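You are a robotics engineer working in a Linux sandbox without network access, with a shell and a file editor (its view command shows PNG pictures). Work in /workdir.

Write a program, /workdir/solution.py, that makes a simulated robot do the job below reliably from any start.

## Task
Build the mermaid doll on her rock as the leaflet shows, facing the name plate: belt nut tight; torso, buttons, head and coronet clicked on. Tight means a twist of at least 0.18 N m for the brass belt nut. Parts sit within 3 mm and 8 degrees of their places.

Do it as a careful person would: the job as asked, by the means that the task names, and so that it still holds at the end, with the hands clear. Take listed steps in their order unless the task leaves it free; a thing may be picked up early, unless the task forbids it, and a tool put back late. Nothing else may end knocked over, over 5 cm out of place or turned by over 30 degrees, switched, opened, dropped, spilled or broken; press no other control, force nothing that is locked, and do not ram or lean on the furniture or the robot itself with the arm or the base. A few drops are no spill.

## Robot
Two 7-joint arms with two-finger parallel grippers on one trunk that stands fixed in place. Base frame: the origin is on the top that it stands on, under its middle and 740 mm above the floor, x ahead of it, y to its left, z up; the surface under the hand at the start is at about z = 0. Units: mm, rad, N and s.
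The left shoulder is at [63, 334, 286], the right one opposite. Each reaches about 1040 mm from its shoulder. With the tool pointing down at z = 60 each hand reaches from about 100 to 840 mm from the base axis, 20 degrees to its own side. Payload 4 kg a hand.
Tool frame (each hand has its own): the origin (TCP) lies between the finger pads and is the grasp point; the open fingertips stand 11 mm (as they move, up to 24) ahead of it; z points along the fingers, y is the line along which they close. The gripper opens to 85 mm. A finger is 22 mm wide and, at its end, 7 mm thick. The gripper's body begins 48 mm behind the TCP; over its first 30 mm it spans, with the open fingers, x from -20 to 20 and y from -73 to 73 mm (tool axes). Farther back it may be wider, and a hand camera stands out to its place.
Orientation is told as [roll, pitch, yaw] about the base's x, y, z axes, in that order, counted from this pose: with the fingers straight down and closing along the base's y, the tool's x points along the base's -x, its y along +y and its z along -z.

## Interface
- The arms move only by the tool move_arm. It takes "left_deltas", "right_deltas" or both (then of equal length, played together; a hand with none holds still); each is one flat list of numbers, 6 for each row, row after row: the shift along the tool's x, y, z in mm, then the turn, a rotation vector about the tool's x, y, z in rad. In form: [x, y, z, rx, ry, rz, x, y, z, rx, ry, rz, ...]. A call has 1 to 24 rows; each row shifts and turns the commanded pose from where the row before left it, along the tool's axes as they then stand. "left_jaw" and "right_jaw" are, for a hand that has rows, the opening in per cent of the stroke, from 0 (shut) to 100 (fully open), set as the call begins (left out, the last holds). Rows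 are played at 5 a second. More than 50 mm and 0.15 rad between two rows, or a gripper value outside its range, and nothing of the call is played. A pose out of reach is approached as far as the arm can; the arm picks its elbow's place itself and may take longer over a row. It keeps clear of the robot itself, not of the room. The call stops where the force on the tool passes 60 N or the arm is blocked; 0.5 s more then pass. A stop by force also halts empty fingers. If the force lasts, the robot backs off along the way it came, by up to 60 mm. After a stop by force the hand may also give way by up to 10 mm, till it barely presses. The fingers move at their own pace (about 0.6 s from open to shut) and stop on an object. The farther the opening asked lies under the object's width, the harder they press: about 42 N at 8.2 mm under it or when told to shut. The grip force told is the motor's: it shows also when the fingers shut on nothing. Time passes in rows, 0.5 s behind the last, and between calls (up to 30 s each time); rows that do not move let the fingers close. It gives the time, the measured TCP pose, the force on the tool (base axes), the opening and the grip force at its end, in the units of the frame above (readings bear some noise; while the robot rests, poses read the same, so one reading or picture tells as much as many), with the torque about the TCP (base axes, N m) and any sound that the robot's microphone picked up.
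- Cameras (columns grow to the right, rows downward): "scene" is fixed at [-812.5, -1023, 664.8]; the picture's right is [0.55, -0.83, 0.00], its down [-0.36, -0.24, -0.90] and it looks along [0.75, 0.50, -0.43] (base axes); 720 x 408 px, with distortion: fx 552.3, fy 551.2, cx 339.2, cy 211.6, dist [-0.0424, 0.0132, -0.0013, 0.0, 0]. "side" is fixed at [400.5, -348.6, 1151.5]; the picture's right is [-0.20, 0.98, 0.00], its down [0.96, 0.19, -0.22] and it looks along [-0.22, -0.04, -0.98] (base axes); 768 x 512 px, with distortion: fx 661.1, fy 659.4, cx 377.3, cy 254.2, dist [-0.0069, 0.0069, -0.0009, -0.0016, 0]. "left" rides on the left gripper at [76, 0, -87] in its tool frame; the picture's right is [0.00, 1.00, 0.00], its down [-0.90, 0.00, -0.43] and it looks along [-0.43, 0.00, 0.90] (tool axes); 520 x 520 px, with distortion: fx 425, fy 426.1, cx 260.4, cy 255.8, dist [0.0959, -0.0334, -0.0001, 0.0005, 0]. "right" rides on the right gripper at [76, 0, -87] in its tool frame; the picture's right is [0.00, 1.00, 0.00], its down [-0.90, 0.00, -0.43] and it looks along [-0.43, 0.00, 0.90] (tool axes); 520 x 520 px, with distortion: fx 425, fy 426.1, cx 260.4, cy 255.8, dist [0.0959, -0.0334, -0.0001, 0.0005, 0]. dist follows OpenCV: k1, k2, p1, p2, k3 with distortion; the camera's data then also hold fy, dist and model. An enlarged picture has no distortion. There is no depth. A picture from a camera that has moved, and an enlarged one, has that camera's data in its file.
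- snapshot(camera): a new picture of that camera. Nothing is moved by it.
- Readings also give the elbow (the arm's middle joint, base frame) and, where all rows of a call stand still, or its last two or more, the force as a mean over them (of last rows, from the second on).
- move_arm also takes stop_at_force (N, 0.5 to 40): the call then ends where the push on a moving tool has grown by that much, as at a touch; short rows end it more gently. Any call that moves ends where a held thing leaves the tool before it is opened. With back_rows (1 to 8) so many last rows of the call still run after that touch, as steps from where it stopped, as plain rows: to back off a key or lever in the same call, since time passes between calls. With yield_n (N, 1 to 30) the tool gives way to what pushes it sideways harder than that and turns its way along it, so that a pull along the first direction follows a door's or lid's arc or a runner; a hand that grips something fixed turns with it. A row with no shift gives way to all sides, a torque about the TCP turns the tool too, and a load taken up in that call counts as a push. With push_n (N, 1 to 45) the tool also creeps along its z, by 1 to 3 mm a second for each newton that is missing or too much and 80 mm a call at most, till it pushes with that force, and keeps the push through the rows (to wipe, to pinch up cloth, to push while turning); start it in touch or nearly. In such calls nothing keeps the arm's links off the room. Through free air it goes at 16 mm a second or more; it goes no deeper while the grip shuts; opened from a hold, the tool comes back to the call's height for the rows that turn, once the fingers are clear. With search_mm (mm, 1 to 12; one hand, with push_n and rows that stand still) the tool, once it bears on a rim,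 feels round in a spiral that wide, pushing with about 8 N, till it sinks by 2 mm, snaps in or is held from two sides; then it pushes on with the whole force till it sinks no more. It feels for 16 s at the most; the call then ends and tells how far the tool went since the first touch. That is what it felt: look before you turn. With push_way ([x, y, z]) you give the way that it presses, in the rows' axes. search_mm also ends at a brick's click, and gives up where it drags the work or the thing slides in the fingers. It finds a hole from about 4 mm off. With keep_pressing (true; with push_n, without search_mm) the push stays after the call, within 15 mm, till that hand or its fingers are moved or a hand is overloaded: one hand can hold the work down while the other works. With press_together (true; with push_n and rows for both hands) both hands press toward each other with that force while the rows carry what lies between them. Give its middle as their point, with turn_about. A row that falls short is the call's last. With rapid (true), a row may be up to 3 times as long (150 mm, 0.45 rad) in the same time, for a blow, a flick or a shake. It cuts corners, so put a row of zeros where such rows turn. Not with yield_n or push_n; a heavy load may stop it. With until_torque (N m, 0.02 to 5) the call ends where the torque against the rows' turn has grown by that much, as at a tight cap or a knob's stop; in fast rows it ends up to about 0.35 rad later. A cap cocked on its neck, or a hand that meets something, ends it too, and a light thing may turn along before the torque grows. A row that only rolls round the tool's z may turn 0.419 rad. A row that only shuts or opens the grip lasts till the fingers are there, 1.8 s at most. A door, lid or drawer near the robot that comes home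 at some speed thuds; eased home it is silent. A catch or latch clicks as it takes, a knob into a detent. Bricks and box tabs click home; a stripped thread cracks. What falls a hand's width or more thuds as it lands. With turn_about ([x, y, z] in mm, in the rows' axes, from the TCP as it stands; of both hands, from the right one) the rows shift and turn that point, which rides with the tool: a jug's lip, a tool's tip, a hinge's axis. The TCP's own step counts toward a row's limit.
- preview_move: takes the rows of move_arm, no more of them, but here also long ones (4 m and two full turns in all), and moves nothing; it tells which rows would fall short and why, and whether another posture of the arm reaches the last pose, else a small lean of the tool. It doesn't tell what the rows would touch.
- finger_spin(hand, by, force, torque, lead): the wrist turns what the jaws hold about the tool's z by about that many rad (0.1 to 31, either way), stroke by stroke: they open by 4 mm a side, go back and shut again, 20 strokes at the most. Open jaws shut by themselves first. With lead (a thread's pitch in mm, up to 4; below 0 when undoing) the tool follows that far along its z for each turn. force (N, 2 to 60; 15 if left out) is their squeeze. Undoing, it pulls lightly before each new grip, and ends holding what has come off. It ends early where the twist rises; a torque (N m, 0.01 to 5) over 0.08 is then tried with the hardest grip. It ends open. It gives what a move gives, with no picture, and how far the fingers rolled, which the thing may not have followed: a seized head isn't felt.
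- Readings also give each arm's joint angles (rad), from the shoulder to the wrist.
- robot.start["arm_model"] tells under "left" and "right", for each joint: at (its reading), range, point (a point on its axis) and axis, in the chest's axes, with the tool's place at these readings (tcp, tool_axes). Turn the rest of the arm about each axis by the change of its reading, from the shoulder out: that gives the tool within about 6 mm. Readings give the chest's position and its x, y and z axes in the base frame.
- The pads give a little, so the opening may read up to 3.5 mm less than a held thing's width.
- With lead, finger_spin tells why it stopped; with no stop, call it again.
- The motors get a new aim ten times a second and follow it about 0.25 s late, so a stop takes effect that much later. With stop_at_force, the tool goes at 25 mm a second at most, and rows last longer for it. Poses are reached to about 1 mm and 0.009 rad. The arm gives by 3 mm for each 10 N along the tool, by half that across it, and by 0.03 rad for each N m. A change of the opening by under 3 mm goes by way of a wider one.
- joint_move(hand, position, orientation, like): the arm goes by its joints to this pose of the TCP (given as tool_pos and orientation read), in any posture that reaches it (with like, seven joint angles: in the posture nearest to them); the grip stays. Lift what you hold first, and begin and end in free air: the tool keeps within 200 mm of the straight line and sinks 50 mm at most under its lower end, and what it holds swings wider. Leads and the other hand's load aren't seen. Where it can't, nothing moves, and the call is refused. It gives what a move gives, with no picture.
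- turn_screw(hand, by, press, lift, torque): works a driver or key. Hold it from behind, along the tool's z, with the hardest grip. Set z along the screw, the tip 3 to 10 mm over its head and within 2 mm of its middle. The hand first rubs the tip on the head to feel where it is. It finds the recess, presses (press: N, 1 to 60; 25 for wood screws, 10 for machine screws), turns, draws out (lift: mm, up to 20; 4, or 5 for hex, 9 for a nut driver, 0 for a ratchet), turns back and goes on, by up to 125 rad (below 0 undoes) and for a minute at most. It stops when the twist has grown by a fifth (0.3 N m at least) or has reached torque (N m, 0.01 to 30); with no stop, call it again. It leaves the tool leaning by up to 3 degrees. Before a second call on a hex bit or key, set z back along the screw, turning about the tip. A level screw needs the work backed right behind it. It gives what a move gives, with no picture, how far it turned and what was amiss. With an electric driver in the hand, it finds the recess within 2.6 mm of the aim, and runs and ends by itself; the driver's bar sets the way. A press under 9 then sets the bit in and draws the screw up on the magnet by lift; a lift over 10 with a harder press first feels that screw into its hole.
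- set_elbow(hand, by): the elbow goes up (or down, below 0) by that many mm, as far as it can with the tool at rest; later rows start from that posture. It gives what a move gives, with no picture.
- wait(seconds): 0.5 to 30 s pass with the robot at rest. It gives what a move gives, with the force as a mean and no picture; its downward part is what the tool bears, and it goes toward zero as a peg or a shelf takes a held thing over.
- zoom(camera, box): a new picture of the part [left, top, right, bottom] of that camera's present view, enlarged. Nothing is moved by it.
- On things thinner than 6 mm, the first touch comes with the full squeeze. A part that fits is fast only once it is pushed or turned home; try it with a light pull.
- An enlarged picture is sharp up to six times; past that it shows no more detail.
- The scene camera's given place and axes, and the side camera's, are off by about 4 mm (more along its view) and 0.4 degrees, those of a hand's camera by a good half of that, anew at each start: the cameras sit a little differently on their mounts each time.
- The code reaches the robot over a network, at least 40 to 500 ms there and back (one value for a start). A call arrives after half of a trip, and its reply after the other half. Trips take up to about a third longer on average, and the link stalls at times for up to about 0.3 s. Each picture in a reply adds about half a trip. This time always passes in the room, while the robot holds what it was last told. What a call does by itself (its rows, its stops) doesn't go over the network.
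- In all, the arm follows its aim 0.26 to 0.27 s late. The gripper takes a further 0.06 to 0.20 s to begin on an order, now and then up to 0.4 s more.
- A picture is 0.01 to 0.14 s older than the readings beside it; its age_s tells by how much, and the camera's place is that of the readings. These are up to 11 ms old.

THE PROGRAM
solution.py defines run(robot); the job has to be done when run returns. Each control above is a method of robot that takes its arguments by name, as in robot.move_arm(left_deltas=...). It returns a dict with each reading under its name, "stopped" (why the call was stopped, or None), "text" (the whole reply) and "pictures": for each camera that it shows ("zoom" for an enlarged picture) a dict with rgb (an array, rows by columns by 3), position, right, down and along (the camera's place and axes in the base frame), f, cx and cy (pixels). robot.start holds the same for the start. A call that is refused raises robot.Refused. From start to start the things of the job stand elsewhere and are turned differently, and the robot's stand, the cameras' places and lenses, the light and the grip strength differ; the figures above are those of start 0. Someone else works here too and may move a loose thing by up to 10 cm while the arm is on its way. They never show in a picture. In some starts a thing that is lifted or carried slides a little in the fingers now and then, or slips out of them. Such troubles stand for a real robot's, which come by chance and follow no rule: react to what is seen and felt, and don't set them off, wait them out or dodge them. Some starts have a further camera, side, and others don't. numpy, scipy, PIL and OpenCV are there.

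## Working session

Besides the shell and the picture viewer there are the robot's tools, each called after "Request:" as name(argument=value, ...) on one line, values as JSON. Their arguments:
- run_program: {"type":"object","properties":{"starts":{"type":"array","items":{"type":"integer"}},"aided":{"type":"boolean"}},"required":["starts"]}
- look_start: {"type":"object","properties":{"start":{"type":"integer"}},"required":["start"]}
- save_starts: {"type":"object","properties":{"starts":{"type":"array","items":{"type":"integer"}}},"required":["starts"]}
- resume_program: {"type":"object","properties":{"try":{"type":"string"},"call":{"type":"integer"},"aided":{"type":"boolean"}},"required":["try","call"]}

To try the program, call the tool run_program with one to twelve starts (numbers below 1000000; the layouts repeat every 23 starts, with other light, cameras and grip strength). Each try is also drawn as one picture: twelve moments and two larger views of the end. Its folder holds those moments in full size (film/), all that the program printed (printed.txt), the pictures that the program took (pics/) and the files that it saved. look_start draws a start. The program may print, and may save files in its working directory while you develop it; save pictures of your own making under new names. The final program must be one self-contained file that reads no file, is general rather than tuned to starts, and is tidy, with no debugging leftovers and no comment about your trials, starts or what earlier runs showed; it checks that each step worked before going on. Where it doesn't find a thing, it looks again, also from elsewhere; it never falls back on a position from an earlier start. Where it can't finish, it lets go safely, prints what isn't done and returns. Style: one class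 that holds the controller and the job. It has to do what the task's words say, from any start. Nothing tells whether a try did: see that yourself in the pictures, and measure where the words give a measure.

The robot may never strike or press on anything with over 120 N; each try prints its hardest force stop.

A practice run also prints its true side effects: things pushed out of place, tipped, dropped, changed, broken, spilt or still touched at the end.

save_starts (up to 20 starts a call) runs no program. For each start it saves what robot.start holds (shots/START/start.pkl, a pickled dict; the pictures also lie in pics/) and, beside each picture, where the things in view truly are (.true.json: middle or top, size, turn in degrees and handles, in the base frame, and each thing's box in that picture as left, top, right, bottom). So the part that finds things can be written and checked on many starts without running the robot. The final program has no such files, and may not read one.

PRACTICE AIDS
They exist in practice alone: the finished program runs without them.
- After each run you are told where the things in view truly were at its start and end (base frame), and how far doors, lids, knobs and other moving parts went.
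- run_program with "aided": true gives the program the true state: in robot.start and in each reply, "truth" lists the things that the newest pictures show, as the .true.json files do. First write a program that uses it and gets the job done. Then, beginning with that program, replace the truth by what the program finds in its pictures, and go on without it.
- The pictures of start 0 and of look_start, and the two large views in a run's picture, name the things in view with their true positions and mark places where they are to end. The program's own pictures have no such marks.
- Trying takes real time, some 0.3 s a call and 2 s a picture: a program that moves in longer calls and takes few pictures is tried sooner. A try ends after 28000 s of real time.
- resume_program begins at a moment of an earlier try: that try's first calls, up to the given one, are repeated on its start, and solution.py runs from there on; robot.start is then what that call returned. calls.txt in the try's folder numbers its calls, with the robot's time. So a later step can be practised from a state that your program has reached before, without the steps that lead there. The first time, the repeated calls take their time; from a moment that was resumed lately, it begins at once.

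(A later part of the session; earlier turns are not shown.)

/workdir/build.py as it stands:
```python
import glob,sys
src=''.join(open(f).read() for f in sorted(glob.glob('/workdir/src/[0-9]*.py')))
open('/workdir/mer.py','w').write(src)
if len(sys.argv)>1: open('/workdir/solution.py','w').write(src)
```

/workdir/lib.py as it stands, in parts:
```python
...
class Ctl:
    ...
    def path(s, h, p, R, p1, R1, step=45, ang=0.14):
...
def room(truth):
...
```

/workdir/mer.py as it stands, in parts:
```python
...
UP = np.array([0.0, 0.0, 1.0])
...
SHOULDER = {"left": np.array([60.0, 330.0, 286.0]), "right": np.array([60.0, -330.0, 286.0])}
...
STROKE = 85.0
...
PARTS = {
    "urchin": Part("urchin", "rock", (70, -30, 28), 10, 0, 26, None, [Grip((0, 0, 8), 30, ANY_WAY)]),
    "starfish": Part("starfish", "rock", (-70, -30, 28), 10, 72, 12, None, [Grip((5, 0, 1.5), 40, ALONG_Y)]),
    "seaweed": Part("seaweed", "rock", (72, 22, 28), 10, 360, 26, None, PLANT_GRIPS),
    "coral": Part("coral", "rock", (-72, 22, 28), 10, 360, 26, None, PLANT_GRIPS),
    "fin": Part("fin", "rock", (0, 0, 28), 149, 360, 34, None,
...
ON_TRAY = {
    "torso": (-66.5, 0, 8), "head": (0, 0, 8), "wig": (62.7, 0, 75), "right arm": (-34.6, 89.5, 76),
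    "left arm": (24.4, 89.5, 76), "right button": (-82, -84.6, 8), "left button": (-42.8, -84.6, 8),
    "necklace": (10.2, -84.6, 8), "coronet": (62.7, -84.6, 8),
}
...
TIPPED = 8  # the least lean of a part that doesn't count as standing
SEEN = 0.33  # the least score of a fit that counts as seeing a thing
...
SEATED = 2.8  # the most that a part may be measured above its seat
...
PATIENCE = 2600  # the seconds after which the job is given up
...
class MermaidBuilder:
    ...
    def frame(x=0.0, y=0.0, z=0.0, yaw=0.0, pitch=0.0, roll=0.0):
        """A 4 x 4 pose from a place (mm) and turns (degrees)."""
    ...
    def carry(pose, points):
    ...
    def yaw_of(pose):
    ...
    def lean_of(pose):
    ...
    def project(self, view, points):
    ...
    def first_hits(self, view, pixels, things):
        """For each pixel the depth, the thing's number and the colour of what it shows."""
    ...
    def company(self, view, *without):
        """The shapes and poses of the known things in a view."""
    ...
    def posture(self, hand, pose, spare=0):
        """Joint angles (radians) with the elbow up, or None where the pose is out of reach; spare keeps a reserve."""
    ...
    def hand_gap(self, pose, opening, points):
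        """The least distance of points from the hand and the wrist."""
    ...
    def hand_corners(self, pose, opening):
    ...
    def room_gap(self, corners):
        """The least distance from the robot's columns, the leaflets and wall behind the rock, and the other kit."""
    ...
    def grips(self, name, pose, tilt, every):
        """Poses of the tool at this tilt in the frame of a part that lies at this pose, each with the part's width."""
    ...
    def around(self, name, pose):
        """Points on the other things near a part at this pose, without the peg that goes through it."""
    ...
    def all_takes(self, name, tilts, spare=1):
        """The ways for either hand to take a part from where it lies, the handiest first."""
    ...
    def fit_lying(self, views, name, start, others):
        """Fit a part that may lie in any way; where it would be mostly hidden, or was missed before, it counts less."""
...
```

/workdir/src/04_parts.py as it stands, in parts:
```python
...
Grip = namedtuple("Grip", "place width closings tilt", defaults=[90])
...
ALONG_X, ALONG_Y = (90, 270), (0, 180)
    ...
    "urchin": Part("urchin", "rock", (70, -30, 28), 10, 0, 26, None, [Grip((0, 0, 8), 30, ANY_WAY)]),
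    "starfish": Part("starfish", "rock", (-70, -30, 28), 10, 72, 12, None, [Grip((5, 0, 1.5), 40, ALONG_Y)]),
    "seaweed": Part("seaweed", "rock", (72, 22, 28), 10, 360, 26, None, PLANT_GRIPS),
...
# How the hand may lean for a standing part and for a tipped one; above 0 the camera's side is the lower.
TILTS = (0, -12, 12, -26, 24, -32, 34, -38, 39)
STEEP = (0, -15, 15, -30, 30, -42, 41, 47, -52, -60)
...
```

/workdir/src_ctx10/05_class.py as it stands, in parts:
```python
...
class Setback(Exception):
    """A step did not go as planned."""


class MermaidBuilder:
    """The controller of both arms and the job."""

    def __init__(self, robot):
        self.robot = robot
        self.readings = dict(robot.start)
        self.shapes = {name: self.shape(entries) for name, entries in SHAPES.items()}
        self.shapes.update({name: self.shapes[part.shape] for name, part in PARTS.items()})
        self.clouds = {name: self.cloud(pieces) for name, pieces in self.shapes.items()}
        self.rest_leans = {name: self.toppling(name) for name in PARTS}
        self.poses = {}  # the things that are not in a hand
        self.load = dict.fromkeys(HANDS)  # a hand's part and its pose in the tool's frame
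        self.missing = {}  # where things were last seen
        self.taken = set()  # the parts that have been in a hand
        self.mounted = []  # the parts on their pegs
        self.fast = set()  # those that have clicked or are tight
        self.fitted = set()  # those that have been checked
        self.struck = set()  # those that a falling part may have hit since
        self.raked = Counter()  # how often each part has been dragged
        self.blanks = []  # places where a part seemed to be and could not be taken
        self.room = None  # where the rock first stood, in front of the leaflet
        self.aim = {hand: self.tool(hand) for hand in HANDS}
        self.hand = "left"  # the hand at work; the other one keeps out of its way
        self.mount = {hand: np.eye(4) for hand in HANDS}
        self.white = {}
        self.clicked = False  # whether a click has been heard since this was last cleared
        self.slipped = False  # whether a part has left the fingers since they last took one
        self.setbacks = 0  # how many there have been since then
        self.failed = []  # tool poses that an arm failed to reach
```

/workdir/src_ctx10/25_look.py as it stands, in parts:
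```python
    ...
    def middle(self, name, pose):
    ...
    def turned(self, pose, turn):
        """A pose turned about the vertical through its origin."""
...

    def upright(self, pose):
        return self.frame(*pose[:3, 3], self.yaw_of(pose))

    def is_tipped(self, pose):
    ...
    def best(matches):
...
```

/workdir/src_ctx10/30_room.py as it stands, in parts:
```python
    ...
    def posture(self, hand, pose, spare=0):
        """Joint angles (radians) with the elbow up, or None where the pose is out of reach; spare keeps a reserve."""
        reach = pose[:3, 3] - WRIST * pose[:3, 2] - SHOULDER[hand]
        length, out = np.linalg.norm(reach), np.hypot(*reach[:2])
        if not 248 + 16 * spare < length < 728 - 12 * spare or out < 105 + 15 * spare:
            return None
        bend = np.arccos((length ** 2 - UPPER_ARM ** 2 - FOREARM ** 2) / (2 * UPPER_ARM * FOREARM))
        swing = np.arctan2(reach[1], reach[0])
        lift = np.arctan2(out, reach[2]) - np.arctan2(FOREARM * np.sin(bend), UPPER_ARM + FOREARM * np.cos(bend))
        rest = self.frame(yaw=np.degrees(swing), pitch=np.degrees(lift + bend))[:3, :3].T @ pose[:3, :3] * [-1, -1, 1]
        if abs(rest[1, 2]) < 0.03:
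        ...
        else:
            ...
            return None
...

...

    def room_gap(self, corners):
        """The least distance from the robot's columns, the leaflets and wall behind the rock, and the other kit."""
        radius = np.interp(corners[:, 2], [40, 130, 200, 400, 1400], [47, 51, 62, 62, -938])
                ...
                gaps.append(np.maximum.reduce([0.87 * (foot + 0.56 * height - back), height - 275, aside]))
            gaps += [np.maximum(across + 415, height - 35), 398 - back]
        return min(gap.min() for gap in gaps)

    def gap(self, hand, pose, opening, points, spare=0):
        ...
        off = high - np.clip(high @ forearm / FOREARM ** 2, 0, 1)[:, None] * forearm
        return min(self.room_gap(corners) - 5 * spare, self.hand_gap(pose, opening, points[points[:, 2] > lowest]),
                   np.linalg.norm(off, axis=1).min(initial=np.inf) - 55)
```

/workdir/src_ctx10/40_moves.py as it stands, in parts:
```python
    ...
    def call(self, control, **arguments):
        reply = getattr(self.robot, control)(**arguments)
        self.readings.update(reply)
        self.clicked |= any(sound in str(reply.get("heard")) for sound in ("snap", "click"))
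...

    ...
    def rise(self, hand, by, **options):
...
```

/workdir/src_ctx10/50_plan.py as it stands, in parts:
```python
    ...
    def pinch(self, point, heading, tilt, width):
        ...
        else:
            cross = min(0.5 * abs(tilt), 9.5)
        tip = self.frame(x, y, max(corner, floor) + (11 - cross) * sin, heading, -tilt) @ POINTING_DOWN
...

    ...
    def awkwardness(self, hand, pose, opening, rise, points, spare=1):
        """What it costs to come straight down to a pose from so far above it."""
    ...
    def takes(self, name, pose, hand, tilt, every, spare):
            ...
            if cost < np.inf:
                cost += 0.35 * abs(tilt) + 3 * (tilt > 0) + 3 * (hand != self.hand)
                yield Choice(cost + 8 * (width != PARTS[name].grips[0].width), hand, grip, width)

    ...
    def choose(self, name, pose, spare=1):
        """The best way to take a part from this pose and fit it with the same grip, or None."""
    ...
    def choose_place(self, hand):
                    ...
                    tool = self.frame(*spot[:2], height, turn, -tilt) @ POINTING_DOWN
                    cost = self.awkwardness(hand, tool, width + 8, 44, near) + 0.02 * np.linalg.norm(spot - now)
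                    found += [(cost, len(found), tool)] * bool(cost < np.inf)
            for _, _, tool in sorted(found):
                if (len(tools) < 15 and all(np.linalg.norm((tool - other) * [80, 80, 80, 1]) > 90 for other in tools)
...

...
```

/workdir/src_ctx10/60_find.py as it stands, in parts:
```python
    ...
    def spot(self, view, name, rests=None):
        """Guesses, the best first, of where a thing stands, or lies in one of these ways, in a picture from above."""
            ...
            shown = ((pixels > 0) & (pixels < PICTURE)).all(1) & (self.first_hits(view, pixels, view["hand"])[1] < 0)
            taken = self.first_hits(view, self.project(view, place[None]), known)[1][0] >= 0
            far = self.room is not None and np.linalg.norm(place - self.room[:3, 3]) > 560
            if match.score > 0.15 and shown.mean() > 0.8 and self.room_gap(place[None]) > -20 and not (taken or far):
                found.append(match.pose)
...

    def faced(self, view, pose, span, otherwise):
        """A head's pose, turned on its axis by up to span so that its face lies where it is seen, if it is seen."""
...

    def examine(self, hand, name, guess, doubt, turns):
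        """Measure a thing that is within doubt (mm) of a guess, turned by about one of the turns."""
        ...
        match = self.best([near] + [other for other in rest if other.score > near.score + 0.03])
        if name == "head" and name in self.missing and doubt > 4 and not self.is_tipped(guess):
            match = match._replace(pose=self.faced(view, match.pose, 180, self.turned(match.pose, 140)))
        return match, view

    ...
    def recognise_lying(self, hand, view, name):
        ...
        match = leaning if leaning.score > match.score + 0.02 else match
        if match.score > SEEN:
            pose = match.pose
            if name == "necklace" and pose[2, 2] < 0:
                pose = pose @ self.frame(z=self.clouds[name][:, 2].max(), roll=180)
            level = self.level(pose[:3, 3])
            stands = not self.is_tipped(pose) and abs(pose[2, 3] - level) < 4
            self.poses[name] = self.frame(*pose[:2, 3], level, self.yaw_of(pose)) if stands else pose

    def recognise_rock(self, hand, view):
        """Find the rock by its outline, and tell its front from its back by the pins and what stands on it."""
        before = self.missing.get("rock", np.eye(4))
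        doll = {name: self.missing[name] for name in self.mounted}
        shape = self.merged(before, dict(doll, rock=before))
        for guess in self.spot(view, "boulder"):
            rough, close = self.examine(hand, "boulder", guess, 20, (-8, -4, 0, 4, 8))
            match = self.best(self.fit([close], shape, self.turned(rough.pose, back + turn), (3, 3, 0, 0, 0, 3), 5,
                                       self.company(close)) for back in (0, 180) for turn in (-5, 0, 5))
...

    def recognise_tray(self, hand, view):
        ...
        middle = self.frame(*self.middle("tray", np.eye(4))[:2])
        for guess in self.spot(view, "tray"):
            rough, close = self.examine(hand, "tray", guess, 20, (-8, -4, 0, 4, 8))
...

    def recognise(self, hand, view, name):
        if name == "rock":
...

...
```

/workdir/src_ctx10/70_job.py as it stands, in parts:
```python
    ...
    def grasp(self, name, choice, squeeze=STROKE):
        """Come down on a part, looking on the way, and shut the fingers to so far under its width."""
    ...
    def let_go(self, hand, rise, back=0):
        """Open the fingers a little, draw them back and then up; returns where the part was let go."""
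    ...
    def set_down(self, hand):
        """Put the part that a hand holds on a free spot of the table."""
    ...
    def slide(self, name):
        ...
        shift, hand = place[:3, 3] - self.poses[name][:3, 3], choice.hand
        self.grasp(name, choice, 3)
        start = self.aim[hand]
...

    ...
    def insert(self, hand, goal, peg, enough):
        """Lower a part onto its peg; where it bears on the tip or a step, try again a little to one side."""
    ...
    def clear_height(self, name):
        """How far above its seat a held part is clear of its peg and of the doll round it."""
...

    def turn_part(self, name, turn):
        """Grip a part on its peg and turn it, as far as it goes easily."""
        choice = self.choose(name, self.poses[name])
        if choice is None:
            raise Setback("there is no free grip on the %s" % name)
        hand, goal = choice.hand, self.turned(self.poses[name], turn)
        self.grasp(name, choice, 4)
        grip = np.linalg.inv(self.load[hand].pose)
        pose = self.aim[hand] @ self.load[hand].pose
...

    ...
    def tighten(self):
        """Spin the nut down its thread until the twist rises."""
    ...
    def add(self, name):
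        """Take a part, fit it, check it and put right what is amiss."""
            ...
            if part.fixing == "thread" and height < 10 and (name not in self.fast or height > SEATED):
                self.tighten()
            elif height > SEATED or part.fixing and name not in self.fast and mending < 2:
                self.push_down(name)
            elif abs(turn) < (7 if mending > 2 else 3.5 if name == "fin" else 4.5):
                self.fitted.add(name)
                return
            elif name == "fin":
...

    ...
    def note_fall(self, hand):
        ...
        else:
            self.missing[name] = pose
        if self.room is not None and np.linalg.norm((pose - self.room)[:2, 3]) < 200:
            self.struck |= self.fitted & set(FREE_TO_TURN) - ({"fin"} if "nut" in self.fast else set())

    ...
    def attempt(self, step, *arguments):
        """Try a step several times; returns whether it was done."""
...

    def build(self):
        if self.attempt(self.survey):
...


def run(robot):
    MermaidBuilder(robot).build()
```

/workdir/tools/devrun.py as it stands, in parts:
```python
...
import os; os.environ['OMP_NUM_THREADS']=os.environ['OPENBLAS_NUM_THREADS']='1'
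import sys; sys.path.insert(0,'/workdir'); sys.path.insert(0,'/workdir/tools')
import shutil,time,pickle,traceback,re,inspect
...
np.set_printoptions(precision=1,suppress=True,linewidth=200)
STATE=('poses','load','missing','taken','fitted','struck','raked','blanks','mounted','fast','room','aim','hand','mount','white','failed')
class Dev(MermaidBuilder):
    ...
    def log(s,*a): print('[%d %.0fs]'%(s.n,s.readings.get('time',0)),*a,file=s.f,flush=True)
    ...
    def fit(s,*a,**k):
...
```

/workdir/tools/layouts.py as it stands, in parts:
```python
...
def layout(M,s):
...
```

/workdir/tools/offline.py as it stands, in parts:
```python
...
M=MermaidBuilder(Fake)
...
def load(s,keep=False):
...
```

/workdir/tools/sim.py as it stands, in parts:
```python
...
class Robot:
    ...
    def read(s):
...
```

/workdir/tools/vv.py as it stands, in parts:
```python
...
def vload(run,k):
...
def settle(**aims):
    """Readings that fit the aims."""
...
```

```bash
cd /workdir; cat > tools/ed.py <<'EOF'
def rep(p,a,b):
    p='/workdir/'+p; s=open(p).read()
    if s.count(a)!=1: print('!!! NOT APPLIED',p,s.count(a),a[:80]); return
    open(p,'w').write(s.replace(a,b))
def between(p,a,b,new):
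    p='/workdir/'+p; s=open(p).read()
    try: i=s.index(a); j=s.index(b,i+1) if b else len(s)
    except ValueError: print('!!! NOT APPLIED',p,a[:80]); return
    open(p,'w').write(s[:i]+new+s[j:])
EOF
cat > /tmp/e1.py <<'EOF'
import sys; sys.path.insert(0,'/workdir/tools')
from ed import *
rep('src/05_class.py','''    """A step did not go as planned."""
''','''    """A step did not go as planned."""


class Overdue(Exception):
    """The time allowed has run out."""
''')
rep('src/05_class.py','''        self.failed = []''','''        self.deadline = np.inf
        self.failed = []''')
rep('src/05_class.py','''        self.mounted = []  #''','''        self.fallen = set()  # those that have slipped out of it
        self.mounted = []  #''')
rep('src/40_moves.py','''        reply = getattr(self.robot, control)(**arguments)
''','''        if self.readings["time"] > self.deadline:
            raise Overdue()
        reply = getattr(self.robot, control)(**arguments)
''')
between('src/70_job.py','    def build(self):','def run(robot)','''    def assemble(self):
        if self.attempt(self.survey):
            for name in PARTS:
                if not self.attempt(self.add, name):
                    break
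                while self.struck:
                    self.attempt(self.add, self.struck.pop())

    def within(self, seconds, step, *arguments):
        """Do a step, but break it off after so many seconds; returns whether it came to its end."""
        self.deadline = self.readings["time"] + seconds
        try:
            step(*arguments)
        except Overdue:
            print("This takes too long.")
            return False
        return True

    def build(self):
        if not self.within(PATIENCE, self.assemble):
            self.within(30, self.recover)
        self.within(200, self.attempt, self.finish)
        left = [name for name in PARTS if name not in self.fitted]
        print("Not done: %s." % ", ".join(left) if left else "The mermaid is built.")


''')
# B, C: turning over
rep('src/70_job.py','''    def turn_part(self, name, turn):
        """Grip a part on its peg and turn it, as far as it goes easily."""
        choice = self.choose(name, self.poses[name])
        if choice is None:
            raise Setback("there is no free grip on the %s" % name)
        hand, goal = choice.hand, self.turned(self.poses[name], turn)
        self.grasp(name, choice, 4)
        grip''','''    def grasp_on_peg(self, name, squeeze):
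        choice = self.choose(name, self.poses[name])
        if choice is None:
            raise Setback("there is no free grip on the %s" % name)
        self.grasp(name, choice, squeeze)
        return choice.hand

    def take_off(self, name):
        """Take a part that has proved to be upside down off its peg, and set it down on the table."""
        hand = self.grasp_on_peg(name, STROKE)
        if self.rise(hand, self.clear_height(name) + 15, step=3, stop_at_force=4)["stopped"]:
            self.mounted.append(name)
            self.let_go(hand, PARTS[name].peg + 25)
            raise Setback("the %s does not come off" % name)
        self.fallen.discard(name)
        self.load[hand] = self.load[hand]._replace(pose=self.flipped(name, self.load[hand].pose))
        self.set_down(hand)

    def turn_part(self, name, turn):
        """Grip a part on its peg and turn it, as far as it goes easily."""
        goal = self.turned(self.poses[name], turn)
        hand = self.grasp_on_peg(name, 4)
        grip''')
rep('src/70_job.py','''                self.tighten()
            elif height > SEATED or''','''                self.tighten()
                if height < SEATED and name not in self.fast:
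                    self.take_off(name)
            elif name == "frill" and name in self.fallen and 2.1 < height < 4.5:
                self.take_off(name)
            elif height > SEATED or''')
rep('src/70_job.py','''            self.missing[name] = pose
        if self.room''','''            self.missing[name] = pose
            self.fallen.add(name)
        if self.room''')
rep('src/25_look.py','''    def upright(self, pose):''','''    def flipped(self, name, pose):
        """A part's pose with its ends changed over."""
        return pose @ self.frame(z=self.clouds[name][:, 2].max(), roll=180)

    def upright(self, pose):''')
# C, D: which end
rep('src/60_find.py','''    def examine(self, hand, name, guess, doubt, turns):''','''    def shows_underside(self, view, name, pose):
        """Whether the end that is the top at this pose shows the urchin's hole or the frill's flutes."""
        radii, turn = np.arange(0, 7, 0.5) if name == "urchin" else np.arange(17, 23), np.radians(np.arange(0, 360, 2))
        rings = np.stack([np.outer(radii, of(turn)) for of in (np.cos, np.sin, np.zeros_like)], -1)
        pixels = self.project(view, self.carry(self.flipped(name, pose), rings)).astype(np.float32)
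        grey = np.log(cv2.GaussianBlur(view["rgb"].mean(-1), (0, 0), 1.5) + 0.03)
        shades = cv2.remap(grey, pixels, None, cv2.INTER_LINEAR, borderMode=cv2.BORDER_REPLICATE)
        if name == "urchin":
            return np.percentile(shades[-3:], 10) - shades[:-3].min() > 0.45
        return np.linalg.norm(np.fft.rfft(shades.mean(0))[28:70]) > 1.08

    def right_end_up(self, view, name, pose):
        """This pose or the flipped one, for the parts whose ends differ in their faces rather than their outlines."""
        sight = view["pose"][:3, 3] - self.middle(name, pose)
        facing = pose[:3, 2] @ sight / np.linalg.norm(sight)
        if abs(facing) > 0.6 and (name == "urchin" or name == "frill" and name in self.taken):
            pose = pose if facing > 0 else self.flipped(name, pose)
            return self.flipped(name, pose) if self.shows_underside(view, name, pose) else pose
        return pose

    def examine(self, hand, name, guess, doubt, turns):''')
rep('src/60_find.py','''        if name == "head" and name in self.missing and doubt > 4 and not self.is_tipped(guess):
            match = match._replace(pose=self.faced(view, match.pose, 180, self.turned(match.pose, 140)))
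        return match, view''','''        if name in self.missing and doubt > 4:
            match = match._replace(pose=self.right_end_up(view, name, match.pose))
            if name == "head" and not self.is_tipped(guess):
                match = match._replace(pose=self.faced(view, match.pose, 180, self.turned(match.pose, 140)))
        return match, view''')
between('src/60_find.py','''        if match.score > SEEN:
            pose = match.pose
            if name == "necklace"''','    def recognise_rock','''        if match.score > SEEN:
            self.poses[name] = self.settled(views, name, match.pose)

    def settled(self, views, name, pose):
        """How a part lies whose outline fits this pose: which end is up, and whether it stands on a level."""
        likely = self.missing[name][:3, 2] if name in self.taken and name != "necklace" else UP
        if name in ("frill", "nut", "necklace") and pose[:3, 2] @ likely < 0:
            pose = self.flipped(name, pose)
        for view in views[::-1]:
            pose = self.right_end_up(view, name, pose)
        x, y, z = self.middle(name, pose) - self.middle(name, self.frame(yaw=self.yaw_of(pose)))
        level = self.level([x, y, z])
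        stands = self.lean_of(pose) < (25 if name == "urchin" else TIPPED) and abs(z - level) < 4.5
        return self.frame(x, y, level, self.yaw_of(pose)) if stands else pose

''')
# E: tray
rep('src/60_find.py','''            taken = self.first_hits(view, self.project(view, place[None]), known)[1][0] >= 0''',
'''            taken = name in PARTS and self.first_hits(view, self.project(view, place[None]), known)[1][0] >= 0''')
between('src/60_find.py','''        for guess in self.spot(view, "tray"):''','    def recognise(self','''        before = self.missing.get("tray")
        for guess in [before] * (before is not None) + self.spot(view, "tray"):
            rough, close = self.examine(hand, "tray", guess, 20, (-8, -4, 0, 4, 8))
            starts = [rough.pose @ middle @ self.frame(yaw=turn) @ np.linalg.inv(middle) for turn in (0, 90, 180, 270)]
            match = self.best(self.fit([close], shape, start, (3, 3, 0, 0, 0, 2), 6) for start in [guess] + starts)
            if match.score > 0.9 * SEEN:
                self.poses["tray"] = match.pose
                if before is None or np.linalg.norm(match.pose - before) > 5:
                    self.poses.update({name: match.pose @ pose for name, pose in layout.items()})
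                return

''')
# F: the post
rep('src/30_room.py','''        rest = self.frame(yaw=np.degrees(swing)''','''        if -swing * np.sign(SHOULDER[hand][1]) > (1.7 if lift < 1 else 1.42):  # the trunk is in the way
            return None
        rest = self.frame(yaw=np.degrees(swing)''')
rep('src/50_plan.py','''                    cost = self.awkwardness(hand, tool, width + 8, 44, near) + 0.02 * np.linalg.norm(spot - now)
''','''                    cost = self.awkwardness(hand, tool, width + 8, 44, near) + 0.02 * np.linalg.norm(spot - now)
                    cost += 0.1 * max(170 - spot[0], 0)
''')
# G: starfish
rep('src/50_plan.py','cross = min(0.5 * abs(tilt), 9.5)','cross = min(abs(tilt), 5.5 + abs(tilt) / 8, 9.5)')
rep('src/70_job.py','self.grasp(name, choice, 3)','self.grasp(name, choice, 3 if name == "fin" else 6)')
rep('tools/devrun.py',"STATE=('poses',","STATE=('fallen','poses',")
EOF
python3 /tmp/e1.py; python3 build.py; for d in runs/027_*; do echo $d; grep -h -A7 "grasp starfish" $d/log.txt | grep -E "grasp starfish|jaws -45" | sed -E 's/^\[[^]]*\] +//; s/grasp starfish//' | cut -c1-70 | paste -sd' ' | cut -c1-420; done
```

```text
runs/027_start16
 right cost 25 tilt -12 w 40 lean 0 jaws -45: w 30.1 grip 36 dz 9.9 [ 1.6 -1.7 12.2]  left cost 21 tilt 34 w 40 lean 0 3  right cost 30 tilt 12 w 40 lean 0 jaws -45: w 13.5 grip 36 dz 12.5 [ 1.  -0.2 13.8]  left cost 24 tilt 34 w 40 lean 0 3  left cost 22 tilt 34 w 40 lean 0 3  right cost 22 tilt -38 w 40 lean 0 3  right cost 10 tilt -0 w 40 lean 0  right cost 49 tilt 12 w 40 lean 0 jaws -45: w 39.9 grip 41 dz 0.7 [-
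runs/027_start230
 left cost 17 tilt -12 w 40 lean 0 jaws -45: w 34.5 grip 28 dz 5.6 [-0.3  1.8  9.7]  left cost 32 tilt -12 w 40 lean 0  left cost 21 tilt -12 w 40 lean 0 jaws -45: w 40.4 grip 29 dz 0.5 [-0.1  0.   0.4]
runs/027_start232
 left cost 17 tilt -12 w 40 lean 0 jaws -45: w 39.7 grip 24 dz 0.7 [0.1 0.2 2.9]  left cost 19 tilt 12 w 40 lean 0 jaws -45: w 39.9 grip 25 dz 0.6 [-0.1  0.   3.6]
runs/027_start233
 right cost 13 tilt 0 w 40 lean 0 jaws -45: w 40.2 grip 27 dz 0.7 [-0.4  0.9  3.4]
runs/027_start238
 left cost 18 tilt -12 w 40 lean 0 jaws -45: w 40.0 grip 26 dz 0.4 [ 0.9 -0.8  0.5]
runs/027_start239

runs/027_start241
 right cost 14 tilt -12 w 40 lean 0 jaws -45: w 40.0 grip 24 dz 0.8 [-0.6  0.3  2.3]
runs/027_start243
 right cost 13 tilt -12 w 40 lean 0 jaws -45: w 40.0 grip 33 dz 1.0 [0.4 0.  2.8]
runs/027_start244
 right cost 14 tilt -12 w 40 lean 0 jaws -45: w 40.1 grip 31 dz 0.8 [-0.6 -0.4  0.2]
runs/027_start249
 right cost 14 tilt -12 w 40 lean 0 jaws -45: w 39.8 grip 25 dz 0.5 [ 1.5 -0.1  1.8]
runs/027_start250
 left cost 19 tilt -12 w 40 lean 0 jaws -45: w 33.2 grip 26 dz 6.7 [0.5 2.4 8.8]  left cost 20 tilt -12 w 40 lean 0 jaws -45: w 39.9 grip 25 dz 0.6 [-0.1  0.9  0. ]
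runs/027_start251
 right cost 15 tilt -0 w 40 lean 0 jaws -45: w 40.1 grip 31 dz 0.6 [-0.6 -0.2  2.6]
```

```bash
cd /workdir; cat > /tmp/e2.py <<'EOF'
import sys; sys.path.insert(0,'/workdir/tools')
from ed import *
rep('src/04_parts.py','[Grip((5, 0, 1.5), 40, ALONG_Y)]','[Grip((5, 0, 0.2), 40, ALONG_Y)]')
rep('src/04_parts.py','TILTS = (0, -12, 12,','TILTS = (0, -6, 6, -12, 12,')
rep('src/50_plan.py','''                cost += 0.35 * abs(tilt) + 3 * (tilt > 0) + 3 * (hand != self.hand)
''','''                cost += (1.2 if name == "starfish" else 0.35) * abs(tilt) + 3 * (tilt > 0) + 3 * (hand != self.hand)
''')
EOF
python3 /tmp/e2.py; python3 build.py; cat tools/nominal.py; ./lc 027_start232 '== starfish' | cut -c1-170 | sed -n 18,45p; ls runs/027_start232/*.pkl
```

```text
from sim import *
import sim
for s in map(int,sys.argv[1:]):
    R=Robot(None); M=Sim(R); M.poses=dict(full_layout(G,s)); M.room=M.poses['rock']; M.lives=3; M.hand='right' if M.room[1,3]<0 else 'left'; R.true=dict(M.poses); t=time.time()
    og=Sim.go_and_see
    try:
        for n in PARTS:
            M.name=n
            if n in M.poses: M.steps.append(n[:2]+':'); M.attempt(M.add,n)
        M.finish(); ok=True
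    except Exception as e: ok=False; M.steps.append(repr(e))
    print(s,ok,'simtime %.0f'%R.t,' '.join(M.steps).replace(' put','>').replace(': ',':'),R.flags,'%.0fs'%(time.time()-t),flush=True)
[125 265s] NOT UPRIGHT left [ 1.4 -0.5 0.6 2.2 -0.1 1.1 1. ] [ 0.4 -0.3 0 2.2 -0.5 1.2 1.5]
[130 278s] LYING #47-49 starfish [128.5 -17.8 7. ] lean 0 [83.3 61.3 77.3 83. 82.9 83.2] cpu 12 [([129.0, -17.0, 7.0], 60.0, [39.0, 40.0, 14.0])]
[130 278s] SLIDE starfish False
[130 278s] grasp seaweed left cost 2 tilt -0 w 21 lean 0 3
[132 294s] examine #50 l seaweed 0.75 [150.8 -95.8 0 ] -82 d [-0.2 -0.4 0 0 0 -0.6]
[134 297s] examine #51 l seaweed 0.73 [151. -95.7 0 ] -82 d [-0.1 0.3 0 0 0 -0.7]
[139 306s] ['slide'] row 4: FORCE F [ 0.1 -0.7 0.7] w 20.7 z 25.6
[141 309s] SLIDE seaweed True
[141 309s] SLIDE starfish False
[141 309s] RAKE starfish False
[141 309s] Setback: there is no free grip on the starfish.
[142 340s] == starfish real 643 cpu 165
[142 340s] SLIDE starfish False
[142 340s] RAKE starfish False
[142 340s] Setback: there is no free grip on the starfish.
[143 371s] == starfish real 773 cpu 251
[143 371s] SLIDE starfish False
[143 371s] RAKE starfish False
[143 371s] Setback: there is no free grip on the starfish.
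[144 402s] == starfish real 889 cpu 337
[144 402s] SLIDE starfish False
[144 402s] RAKE starfish False
[144 402s] Setback: there is no free grip on the starfish.
[145 433s] == starfish real 1042 cpu 431
[145 433s] SLIDE starfish False
[145 433s] RAKE starfish False
[145 433s] Setback: there is no free grip on the starfish.
[146 464s] == starfish real 1192 cpu 528
runs/027_start232/state_starfish_105.pkl
runs/027_start232/state_starfish_124.pkl
runs/027_start232/state_starfish_142.pkl
runs/027_start232/state_starfish_143.pkl
runs/027_start232/state_starfish_144.pkl
runs/027_start232/state_starfish_145.pkl
runs/027_start232/state_starfish_146.pkl
runs/027_start232/state_starfish_147.pkl
runs/027_start232/state_starfish_148.pkl
runs/027_start232/state_starfish_87.pkl
runs/027_start232/state_urchin_56.pkl
```

```bash
cd /workdir/tools; (python3 nominal.py 2 9 > /tmp/nom.txt 2>&1 &) ; python3 vv.py 3 500 027_start232 o 47 n 47 49; cat > /tmp/t.py <<'EOF'
import sys; sys.path.insert(0,'/workdir/tools')
from vv import *
import time
np.set_printoptions(precision=1,suppress=True,linewidth=200)
st,n=pickle.load(open('/workdir/runs/027_start232/state_starfish_142.pkl','rb')); M.__dict__.update(st); settle()
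for k,p in M.poses.items(): print(k,p[:3,3],end='; ')
P=M.poses['starfish']; pts=M.around('starfish',P); print()
for hand in HANDS:
  for tilt in (0,-15,15,-30,30,-42):
    out=[]
    for g,w in M.grips('starfish',P,tilt,True):
        T=P@g; q=M.posture(hand,T,0)
        out.append('%s/%.0f/%.0f'%('-' if q is None else 'ok',M.room_gap(M.hand_corners(T,52)),M.hand_gap(T,52,pts)))
    print(hand,tilt,*out)
t=time.time(); print(len(M.all_takes('starfish',STEEP,0)),time.time()-t)
EOF
python3 /tmp/t.py
```

```text
rock [ 208.5 -464.7   -0. ]; coral [  59.2 -207.9   -0. ]; fin [ 229.  -324.7    0. ]; purple tail section [ 246.5 -166.4   -0. ]; blue tail section [ 381.1 -300.3    0. ]; teal tail section [ 322.8 -220.    -0. ]; green tail section [ 299.5 -302.5   -0. ]; frill [ 393.2 -206.1    0. ]; nut [ 346.7 -143.5   -0. ]; tray [ 190.8 -723.1    0. ]; torso [ 210.1 -659.5    8. ]; head [ 190.8 -723.1    8. ]; wig [ 172.6 -783.1   75. ]; right arm [ 286.5 -715.9   76. ]; left arm [ 269.4 -772.4   76. ]; right button [ 133.6 -620.1    8. ]; left button [ 122.2 -657.6    8. ]; necklace [ 106.9 -708.3    8. ]; coronet [  91.7 -758.6    8. ]; urchin [ 167.6 -528.9   28. ]; starfish [127.8 -19.2   0. ]; seaweed [ 159.  -143.9    0. ]; 
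left 0 ok/-34/30 ok/-34/30 ok/-34/30 ok/-34/30 ok/-34/30 ok/-34/30 -/-27/30 ok/-27/30 ok/-34/30 ok/-34/30
left -15 ok/-32/30 ok/-29/30 ok/-35/30 ok/-35/30 ok/-34/30 ok/-35/30 -/-29/30 ok/-21/30 ok/-35/30 ok/-35/30
left 15 ok/-29/30 ok/-32/30 ok/-35/30 ok/-35/30 ok/-35/30 ok/-45/30 -/-21/30 ok/-29/20 ok/-58/30 ok/-35/30
left -30 -/-30/30 ok/-27/30 -/-43/30 ok/-35/30 -/-37/30 ok/-35/30 -/-24/25 -/-21/30 ok/-35/30 -/-49/30
left 30 ok/-27/30 -/-30/30 ok/-35/30 -/-43/30 ok/-35/30 -/-45/30 -/-21/30 ok/-24/1 -/-65/30 ok/-35/30
left -42 -/-30/30 -/-27/24 -/-60/30 ok/-35/30 -/-55/30 ok/-35/30 -/-20/4 -/-22/30 ok/-35/30 -/-65/30
right 0 ok/-34/30 ok/-34/30 ok/-34/30 ok/-34/30 ok/-34/30 ok/-34/30 ok/-27/30 ok/-27/30 ok/-34/30 ok/-34/30
right -15 ok/-32/30 -/-29/30 ok/-35/30 ok/-35/30 ok/-34/30 ok/-35/30 -/-29/30 ok/-21/30 ok/-35/30 ok/-35/30
right 15 -/-29/30 ok/-32/30 ok/-35/30 ok/-35/30 ok/-35/30 ok/-45/30 ok/-21/30 -/-29/20 ok/-58/30 ok/-35/30
right -30 -/-30/30 -/-27/30 ok/-43/30 -/-35/30 -/-37/30 ok/-35/30 -/-24/25 -/-21/30 ok/-35/30 -/-49/30
right 30 -/-27/30 ok/-30/30 ok/-35/30 ok/-43/30 ok/-35/30 -/-45/30 ok/-21/30 -/-24/1 -/-65/30 ok/-35/30
right -42 -/-30/30 -/-27/24 -/-60/30 ok/-35/30 -/-55/30 ok/-35/30 -/-20/4 -/-22/30 ok/-35/30 -/-65/30
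0 0.22481966018676758
```

View /tmp/g.png

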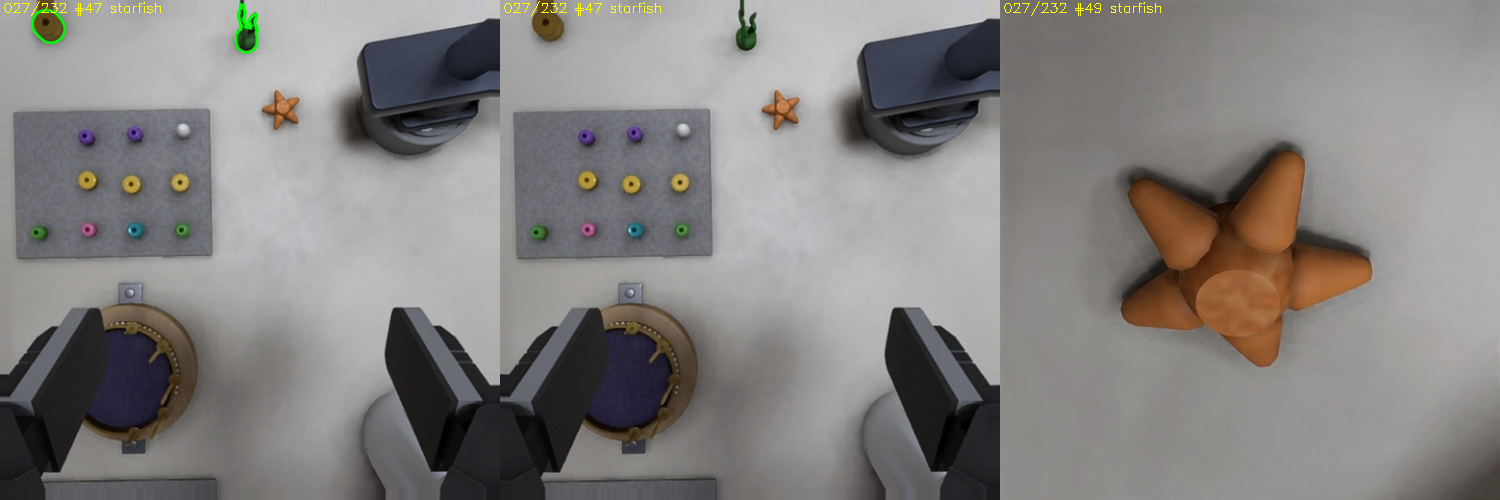

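```bash
cd /workdir; cat > /tmp/e3.py <<'EOF'
import sys; sys.path.insert(0,'/workdir/tools')
from ed import *
rep('src/30_room.py','''    def room_gap(self, corners):
        """The least distance from the robot's columns, the leaflets and wall behind the rock, and the other kit."""''',
'''    def room_gap(self, corners, wary=True):
        """The least distance from the robot's columns, the leaflets, the wall and, if wary, the other kit's side."""''')
rep('src/30_room.py','''gaps += [np.maximum(across + 415, height - 35), 398 - back]''',
'''gaps += [398 - back] + [np.maximum(across + 415, height - 35)] * wary''')
rep('src/30_room.py','''        return min(self.room_gap(corners) - 5 * spare, self.hand_gap(pose, opening, points[points[:, 2] > lowest]),
''','''        return min(self.room_gap(corners, spare == 1) - 5 * spare,
                   self.hand_gap(pose, opening, points[points[:, 2] > lowest]),
''')
rep('src/60_find.py','''            far = self.room is not None and np.linalg.norm(place - self.room[:3, 3]) > 560
            if match.score > 0.15 and shown.mean() > 0.8 and self.room_gap(place[None]) > -20 and not (taken or far):''',
'''            far = self.room is not None and np.linalg.norm(place - self.room[:3, 3]) > (700 if rests else 560)
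            barred = self.room_gap(place[None], not rests or name in ON_TRAY) < -20
            if match.score > 0.15 and shown.mean() > 0.8 and not (taken or far or barred):''')
EOF
python3 /tmp/e3.py; python3 build.py; python3 /tmp/t.py | tail -1; cat tools/sim.py | head -120; cat tools/rests.py
```

```text
55 0.29880738258361816
"""Kinematic stand-in for the robot with perfect sight: tests the planning of falls. usage: sim.py SEED0 SEED1 [part words]"""
import os; os.environ['OMP_NUM_THREADS']=os.environ['OPENBLAS_NUM_THREADS']='1'
import sys; sys.path.insert(0,'/workdir'); sys.path.insert(0,'/workdir/tools')
from layouts import *
import mer,time,traceback
np.set_printoptions(precision=0,suppress=True,linewidth=200)
G=MermaidBuilder(Fake); HULL={}
def com(name):
    per=0 if name=='head' else PARTS[name].period; return G.clouds[name].mean(0)*[bool(per),bool(per),1]
def settle(name,P):
    if name not in HULL:
        pts=np.vstack([p['points'] for p in G.shapes[name] if p['colour'] not in FACE]); HULL[name]=pts[ConvexHull(pts).vertices]-com(name)
    H=HULL[name]; R=P[:3,:3].copy(); c=G.carry(P,com(name))
    for step in (4,1,0.25):
        D=np.array([Rotation.from_rotvec(np.radians(step)*G.frame(yaw=h)[:3,0]).as_matrix() for h in range(0,360,15)])
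        for _ in range(200):
            h=-((D@R)[:,2]@H.T).min(1)
            if h.min()>=-(H@R[2]).min()-1e-4*step: break
            R=D[h.argmin()]@R
    Q=np.eye(4); Q[:3,:3]=R; Q[:3,3]=np.r_[c[:2],-(H@R[2]).min()]-R@com(name)
    return G.frame(*Q[:2,3],0,G.yaw_of(Q)) if G.lean_of(Q)<3 and name not in HANGING else Q
class Robot:
    class Refused(Exception): pass
    def __init__(s,true):
        s.true=true; s.held=None; s.target=None; s.open=dict.fromkeys(HANDS,85.); s.flags=[]; s.q={}; s.cmd={}; s.skip=set(); s.t=0
        for h in HANDS:
            side=1 if h=='left' else -1
            s.cmd[h]=G.frame(*SHOULDER[h][:2],430,side*105)@G.frame(270,yaw=180)@POINTING_DOWN; s.q[h]=G.posture(h,s.cmd[h])
        s.start=s.read()
    def read(s):
        r=dict(stopped=None,time=s.t,text='')
        for h in HANDS:
            r.update({h+'_tool_pos':s.cmd[h][:3,3],h+'_orientation':Rotation.from_matrix((s.cmd[h]@POINTING_DOWN)[:3,:3]).as_euler('xyz'),h+'_opening':s.open[h],h+'_wrist_force':[0,0,0],h+'_joint angles':s.q[h]})
        return r
    def flag(s,t,v=0):
        who=[f.name for f in traceback.extract_stack(limit=9) if f.name in dir(MermaidBuilder) and f.name not in('call','move','rise','check','jaws')][-2:]
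        k=t+'@'+'>'.join(who)
        if not any(f.startswith(k) for f in s.flags): s.flags.append(k+':%.0f'%v)
    def check(s,h,T):
        for n,P in s.true.items():
            if s.held and n==s.held[1] or np.linalg.norm(P[:2,3]-T[:2,3])>480: continue
            pts=G.carry(P,G.clouds[n]); g=G.hand_gap(T,s.open[h],pts)
            if g<-2.5 and n not in s.skip: s.flag('HIT '+n,g)
            if s.held and s.held[0]==h:
                L=G.carry(T@s.held[2],G.clouds[s.held[1]])
                if np.linalg.norm(L.mean(0)-s.m.seat(s.held[1])[:3,3]+0,axis=0)>0 and np.linalg.norm((T@s.held[2]-s.m.seat(s.held[1]))[:2,3])>4 and np.linalg.norm((T@s.held[2]-s.origin)[:3,3])>6 and (pts.max(0)>L.min(0)).all() and (pts.min(0)<L.max(0)).all():
                    loc=G.carry(np.linalg.inv(P),L); d=min((loc@p['planes'][:,:3].T+p['planes'][:,3]).max(1).min() for p in G.shapes[n] if not(p['colour']=='post' and s.held[1] in HANGING))
                    if d<-1.5: s.flag('LOADHIT '+n,d)
        C=G.hand_corners(T,s.open[h]); G.room=s.m.room
        if G.room_gap(C)<-2: s.flag('ROOM',G.room_gap(C))
        if C[:,2].min()<-2.5: s.flag('TABLE',C[:,2].min())
    def move_arm(s,**a):
        h='left' if 'left_deltas' in a else 'right'; rows=np.reshape(a[h+'_deltas'],(-1,6))
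        assert 1<=len(rows)<=24 and np.linalg.norm(rows[:,:3],axis=1).max()<=50 and np.linalg.norm(rows[:,3:],axis=1).max()<=0.15
        if h+'_jaw' in a:
            o=a[h+'_jaw']*0.85
            if s.held and s.held[0]==h:
                if o>s.open[h]+2: s.release(); s.open[h]=o
            elif s.target and o<s.target[1] and np.linalg.norm(G.carry(s.true[s.target[0]],G.clouds[s.target[0]])-s.cmd[h][:3,3],axis=1).min()<45:
                n=s.target[0]; s.held=(h,n,np.linalg.inv(s.cmd[h])@s.true[n]); s.open[h]=s.target[1]; s.origin=s.true[n]
            else: s.open[h]=o
        gone=0
        for row in rows:
            k=max(1,int((np.linalg.norm(row[:3])+300*np.linalg.norm(row[3:]))/14))
            for i in range(k):
                gone+=np.linalg.norm(row[:3])/k+300*np.linalg.norm(row[3:])/k
                if gone>5: gone=0; s.check(h,s.cmd[h]@G.twist(row*(i+1)/k))
            s.cmd[h]=s.cmd[h]@G.twist(row); q=G.posture(h,s.cmd[h]); s.t+=0.2
            if q is None: s.flag('UNREACH')
            else: s.q[h]=q
        s.check(h,s.cmd[h]); s.t+=1
        return s.read()
    def release(s):
        h,n,P=s.held; P=s.cmd[h]@P; s.held=None; seat=s.m.seat(n); s.skip={n}
        if np.linalg.norm((P-seat)[:2,3])<3 and G.lean_of(P)<3: s.true[n]=G.frame(*seat[:3,3],G.yaw_of(P))
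        else: s.true[n]=settle(n,P)
    def joint_move(s,hand,position,orientation,like):
        a,b=s.cmd[hand][:3,3],np.array(position); far=0
        for q in np.linspace(s.q[hand],like,14):
            T=G.chain(hand,q)[1]; s.check(hand,T); u=np.clip((T[:3,3]-a)@(b-a)/((b-a)@(b-a)+1e-9),0,1); far=max(far,np.linalg.norm(T[:3,3]-a-u*(b-a)))
        if far>200: s.flag('wide',far)
        s.q[hand]=np.array(like); s.cmd[hand]=G.twist(np.r_[position,Rotation.from_euler('xyz',orientation).as_rotvec()])@POINTING_DOWN; s.t+=6
        return s.read()
    def finger_spin(s,**a): return dict(s.read(),stopped='twist')
class Sim(MermaidBuilder):
    def __init__(s,robot):
        s.robot=robot; s.__dict__.update({k:v for k,v in MermaidBuilder.__dict__.items() if 0}); sh,cl=MermaidBuilder.shape,MermaidBuilder.cloud
        s.shape=lambda e:next((G.shapes[n] for n,x in SHAPES.items() if x is e),None) or sh(e); s.cloud=lambda p:next(G.clouds[n] for n in G.shapes if G.shapes[n] is p)
        s.toppling=lambda n:G.rest_leans[n]
        super().__init__(robot); robot.m=s; s.steps=[]; mer.print=lambda t:s.steps.append('!'+t[9:50])
    def snapshot(s,hand):
        C=s.aim[hand]@CAMERA; s.white[hand]=np.ones(3); s.steps.append('.')
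        return s.make_view(hand,dict(rgb=np.ones((520,520,3),np.uint8),cx=260,cy=256,f=425,position=C[:3,3],right=C[:3,0],down=C[:3,1],along=C[:3,2]))
    def recognise(s,hand,view,name):
        P=s.robot.true[name]; pts=s.carry(P,s.clouds[name][::7]); px=s.project(view,pts)
        shown=((px>0)&(px<PICTURE)).all(1)&(s.first_hits(view,px,view['hand'])[1]<0)
        taken=s.first_hits(view,s.project(view,s.middle(name,P)[None]),s.company(view,'rock','tray'))[1][0]>=0
        if shown.mean()>0.8 and not taken:
            s.go_and_see(hand,s.middle(name,P),230,(15,0,28,-12),name); s.poses[name]=P; s.robot.skip=set(); s.steps.append('<%.0f>'%s.lean_of(P))
    def examine(s,hand,name,guess,doubt,turns): return Match(s.robot.true[name],0.8,None),dict(tool=s.aim[hand])
    def see_load(s,hand,free=False): return dict(tool=s.aim[hand])
    def see_doll(s,*a): pass
    def see_peg(s,*a): pass
    def press(s,hand,name): s.fast.add(name)
    def inspect(s,name):
        s.go_and_see(s.hand,s.middle(name,s.seat(name)),190+0.6*PARTS[name].peg,(0,15,-12,-25)); s.poses[name]=s.robot.true[name]; s.robot.skip=set(); return 0,0
    def grasp(s,name,c,*a):
        s.robot.target=(name,c.width); s.steps.append('%s%s%.0f/%.0f'%('' if name==s.name else name[:4]+':',c.hand[0].upper(),np.degrees(np.arcsin(-(s.poses[name]@c.grip)[2,0]))+0.01,c.cost))
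        s.robot.skip={name}
        try: super().grasp(name,c,*a)
        finally: s.robot.target=None
    def set_down(s,hand): super().set_down(hand); s.steps.append('set')
    def slide(s,name):
        r=super().slide(name); s.steps+=['slid']*r; return r
    def put(s,hand): super().put(hand); s.steps.append('put%.0f'%s.lean_of(s.aim[hand]@POINTING_DOWN))
    def tighten(s): s.robot.skip={'nut'}; super().tighten()
    def rake(s,name):
        s.robot.skip={name}; P=s.poses[name]; r=super().rake(name)
        if r:
            Q=settle(name,s.shifted(P,(s.missing[name]-P)[:3,3]*1.6)); s.robot.true[name]=s.shifted(Q,UP*s.level(s.middle(name,Q))); s.steps.append('RAKE')
"""Every likely rest of a part, in the open."""
from sim import *
def basins(name,n=120):
    rng=np.random.default_rng(0); B=[]
    for _ in range(n):
        Q=np.eye(4); Q[:3,:3]=Rotation.random(random_state=rng).as_matrix(); Q=settle(name,Q)
        spins=G.spins(name)
        for b in B:
            if max((b[1]@t)[2,:3]@Q[2,:3] for t in spins)>0.97: b[0]+=1; break
        else: B.append([1,Q])
    return sorted(([100*c//n,Q] for c,Q in B),key=lambda b:-b[0])
def trial(name,Q,s=1,at=(-230,-40),yaw=0,lives=1):
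    order=list(PARTS)
    if s not in LAY: LAY[s]=full_layout(G,s)
    R=Robot(None); M=Sim(R); M.poses={k:v for k,v in LAY[s].items() if k in ON_TRAY or k in('rock','tray')}; M.room=M.poses['rock']; M.name=name; M.lives=lives
    for n in order[:order.index(name)]: M.poses[n]=M.seat(n); M.mounted.append(n); M.fitted.add(n); M.taken.add(n)
    M.taken.add(name); M.poses[name]=M.frame(*M.carry(M.room,[*at,0]),yaw)@M.shifted(Q,-Q[:3,3]*[1,1,0]); R.true=dict(M.poses); M.hand='right' if M.room[1,3]<0 else 'left'
    M.rake=lambda n:M.steps.append('NOGRIP')
    t=time.time()
    try: M.add(name); ok=True
    except Setback as e: ok=False; M.steps.append(str(e)[:30])
    return M,'%s %s | %s %.0fs'%('ok  ' if ok else 'FAIL',' '.join(x for x in M.steps if x!='.'),' '.join(f for f in R.flags if 'wide' not in f),time.time()-t)
if __name__=='__main__':
    for name in [n for n in PARTS if any(w in n for w in sys.argv[2:])]:
        for share,Q in basins(name):
            if share<2 or G.lean_of(Q)<1: continue
            print(name[:9],'%d%% lean %.0f up'%(share,G.lean_of(Q)),Q[2,:3]*10,trial(name,Q,int(sys.argv[1]),yaw=37*share)[1][:230],flush=True)
```

```bash
cd /workdir/tools; cat > /tmp/t2.py <<'EOF'
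import sys; sys.path.insert(0,'/workdir/tools')
from vv import *
np.set_printoptions(precision=1,suppress=True,linewidth=200)
for run,a,b,name,at in [('027_start230',130,131,'frill',(375.3,-236.1)),('026_start9',148,151,'frill',(461.9,303.4)),('027_start239',28,29,'urchin',(643.1,335)),('027_start239',35,38,'urchin',(2.9,-177.7)),('027_start243',122,123,'nut',(463.5,386))]:
    top=vload(run,a); side=vload(run,b); others=M.company(side,name)
    for flip in (0,1):
        P=M.frame(*at,0); P=M.flipped(name,P) if flip else P
        m=M.fit_lying([top,side],name,P,others); Q=M.settled([top,side],name,m.pose); print(run,name,flip,'%.0f -> %.0f'%(M.lean_of(m.pose),M.lean_of(Q)),Q[:3,3])
EOF
python3 /tmp/t2.py; cat /tmp/nom.txt; timeout 400 python3 rests.py 1 frill nut urchin starfish
```

```text
027_start230 frill 0 2 -> 178 [ 375.5 -235.9   12. ]
027_start230 frill 1 180 -> 180 [ 375.3 -236.1    8.5]
026_start9 frill 0 1 -> 0 [461.9 303.4   0. ]
026_start9 frill 1 178 -> 0 [462.  303.3   0. ]
027_start239 urchin 0 6 -> 0 [644.1 334.2   0. ]
027_start239 urchin 1 171 -> 0 [643.3 334.8   0. ]
027_start239 urchin 0 8 -> 172 [   4.3 -177.7   20.7]
027_start239 urchin 1 176 -> 176 [   3.6 -177.8   19.2]
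027_start243 nut 0 4 -> 0 [463.  386.2   0. ]
027_start243 nut 1 176 -> 0 [463.1 386.4   0. ]
2 True simtime 993 ur:R12/16>12 st:L-12/27>12 se:R6/28>6 co:L-26/24>26 fi:L0/13 slid R34/30>34 pu:R24/16>24 bl:R-6/14>6 te:R12/15>12 gr:R12/15>12 fr:R0/9>0 nu:R0/8>0 to:R0/6>0 ri:R0/13>0 le:R0/11>0 ri:R0/11>0 le:R0/7>0 ne:R0/10>0 he:R-12/14>12 wi:R0/7>0 co:R0/4>0 [] 20s
urchin 25% lean 180 up [  0.  -0. -10.] ok   L47/21 set <0> L0/5 put0 |  1s
urchin 16% lean 106 up [-10.   1.  -3.] ok   R-30/16 set <0> R-6/10 put6 |  2s
urchin 15% lean 87 up [-5. -9.  1.] ok   L47/21 set <0> L0/5 put0 |  1s
starfish 40% lean 180 up [  0.   0. -10.] ok   L47/61 set <0> L0/13 put0 |  1s
starfish 10% lean 141 up [-5.  4. -8.] ok   R0/8 set <0> R-12/27 put12 |  1s
frill 49% lean 180 up [  0.  -0. -10.] ok   L47/21 set <0> L0/4 put0 |  2s
frill 3% lean 85 up [ 8. -5.  1.] ok   L41/20 set <0> L0/4 put0 |  1s
nut 31% lean 180 up [  0.  -0. -10.] ok   L47/21 set <0> L0/4 put0 |  2s
nut 28% lean 90 up [-5. -9.  0.] ok   L41/24 set <0> L0/4 put0 |  1s
```

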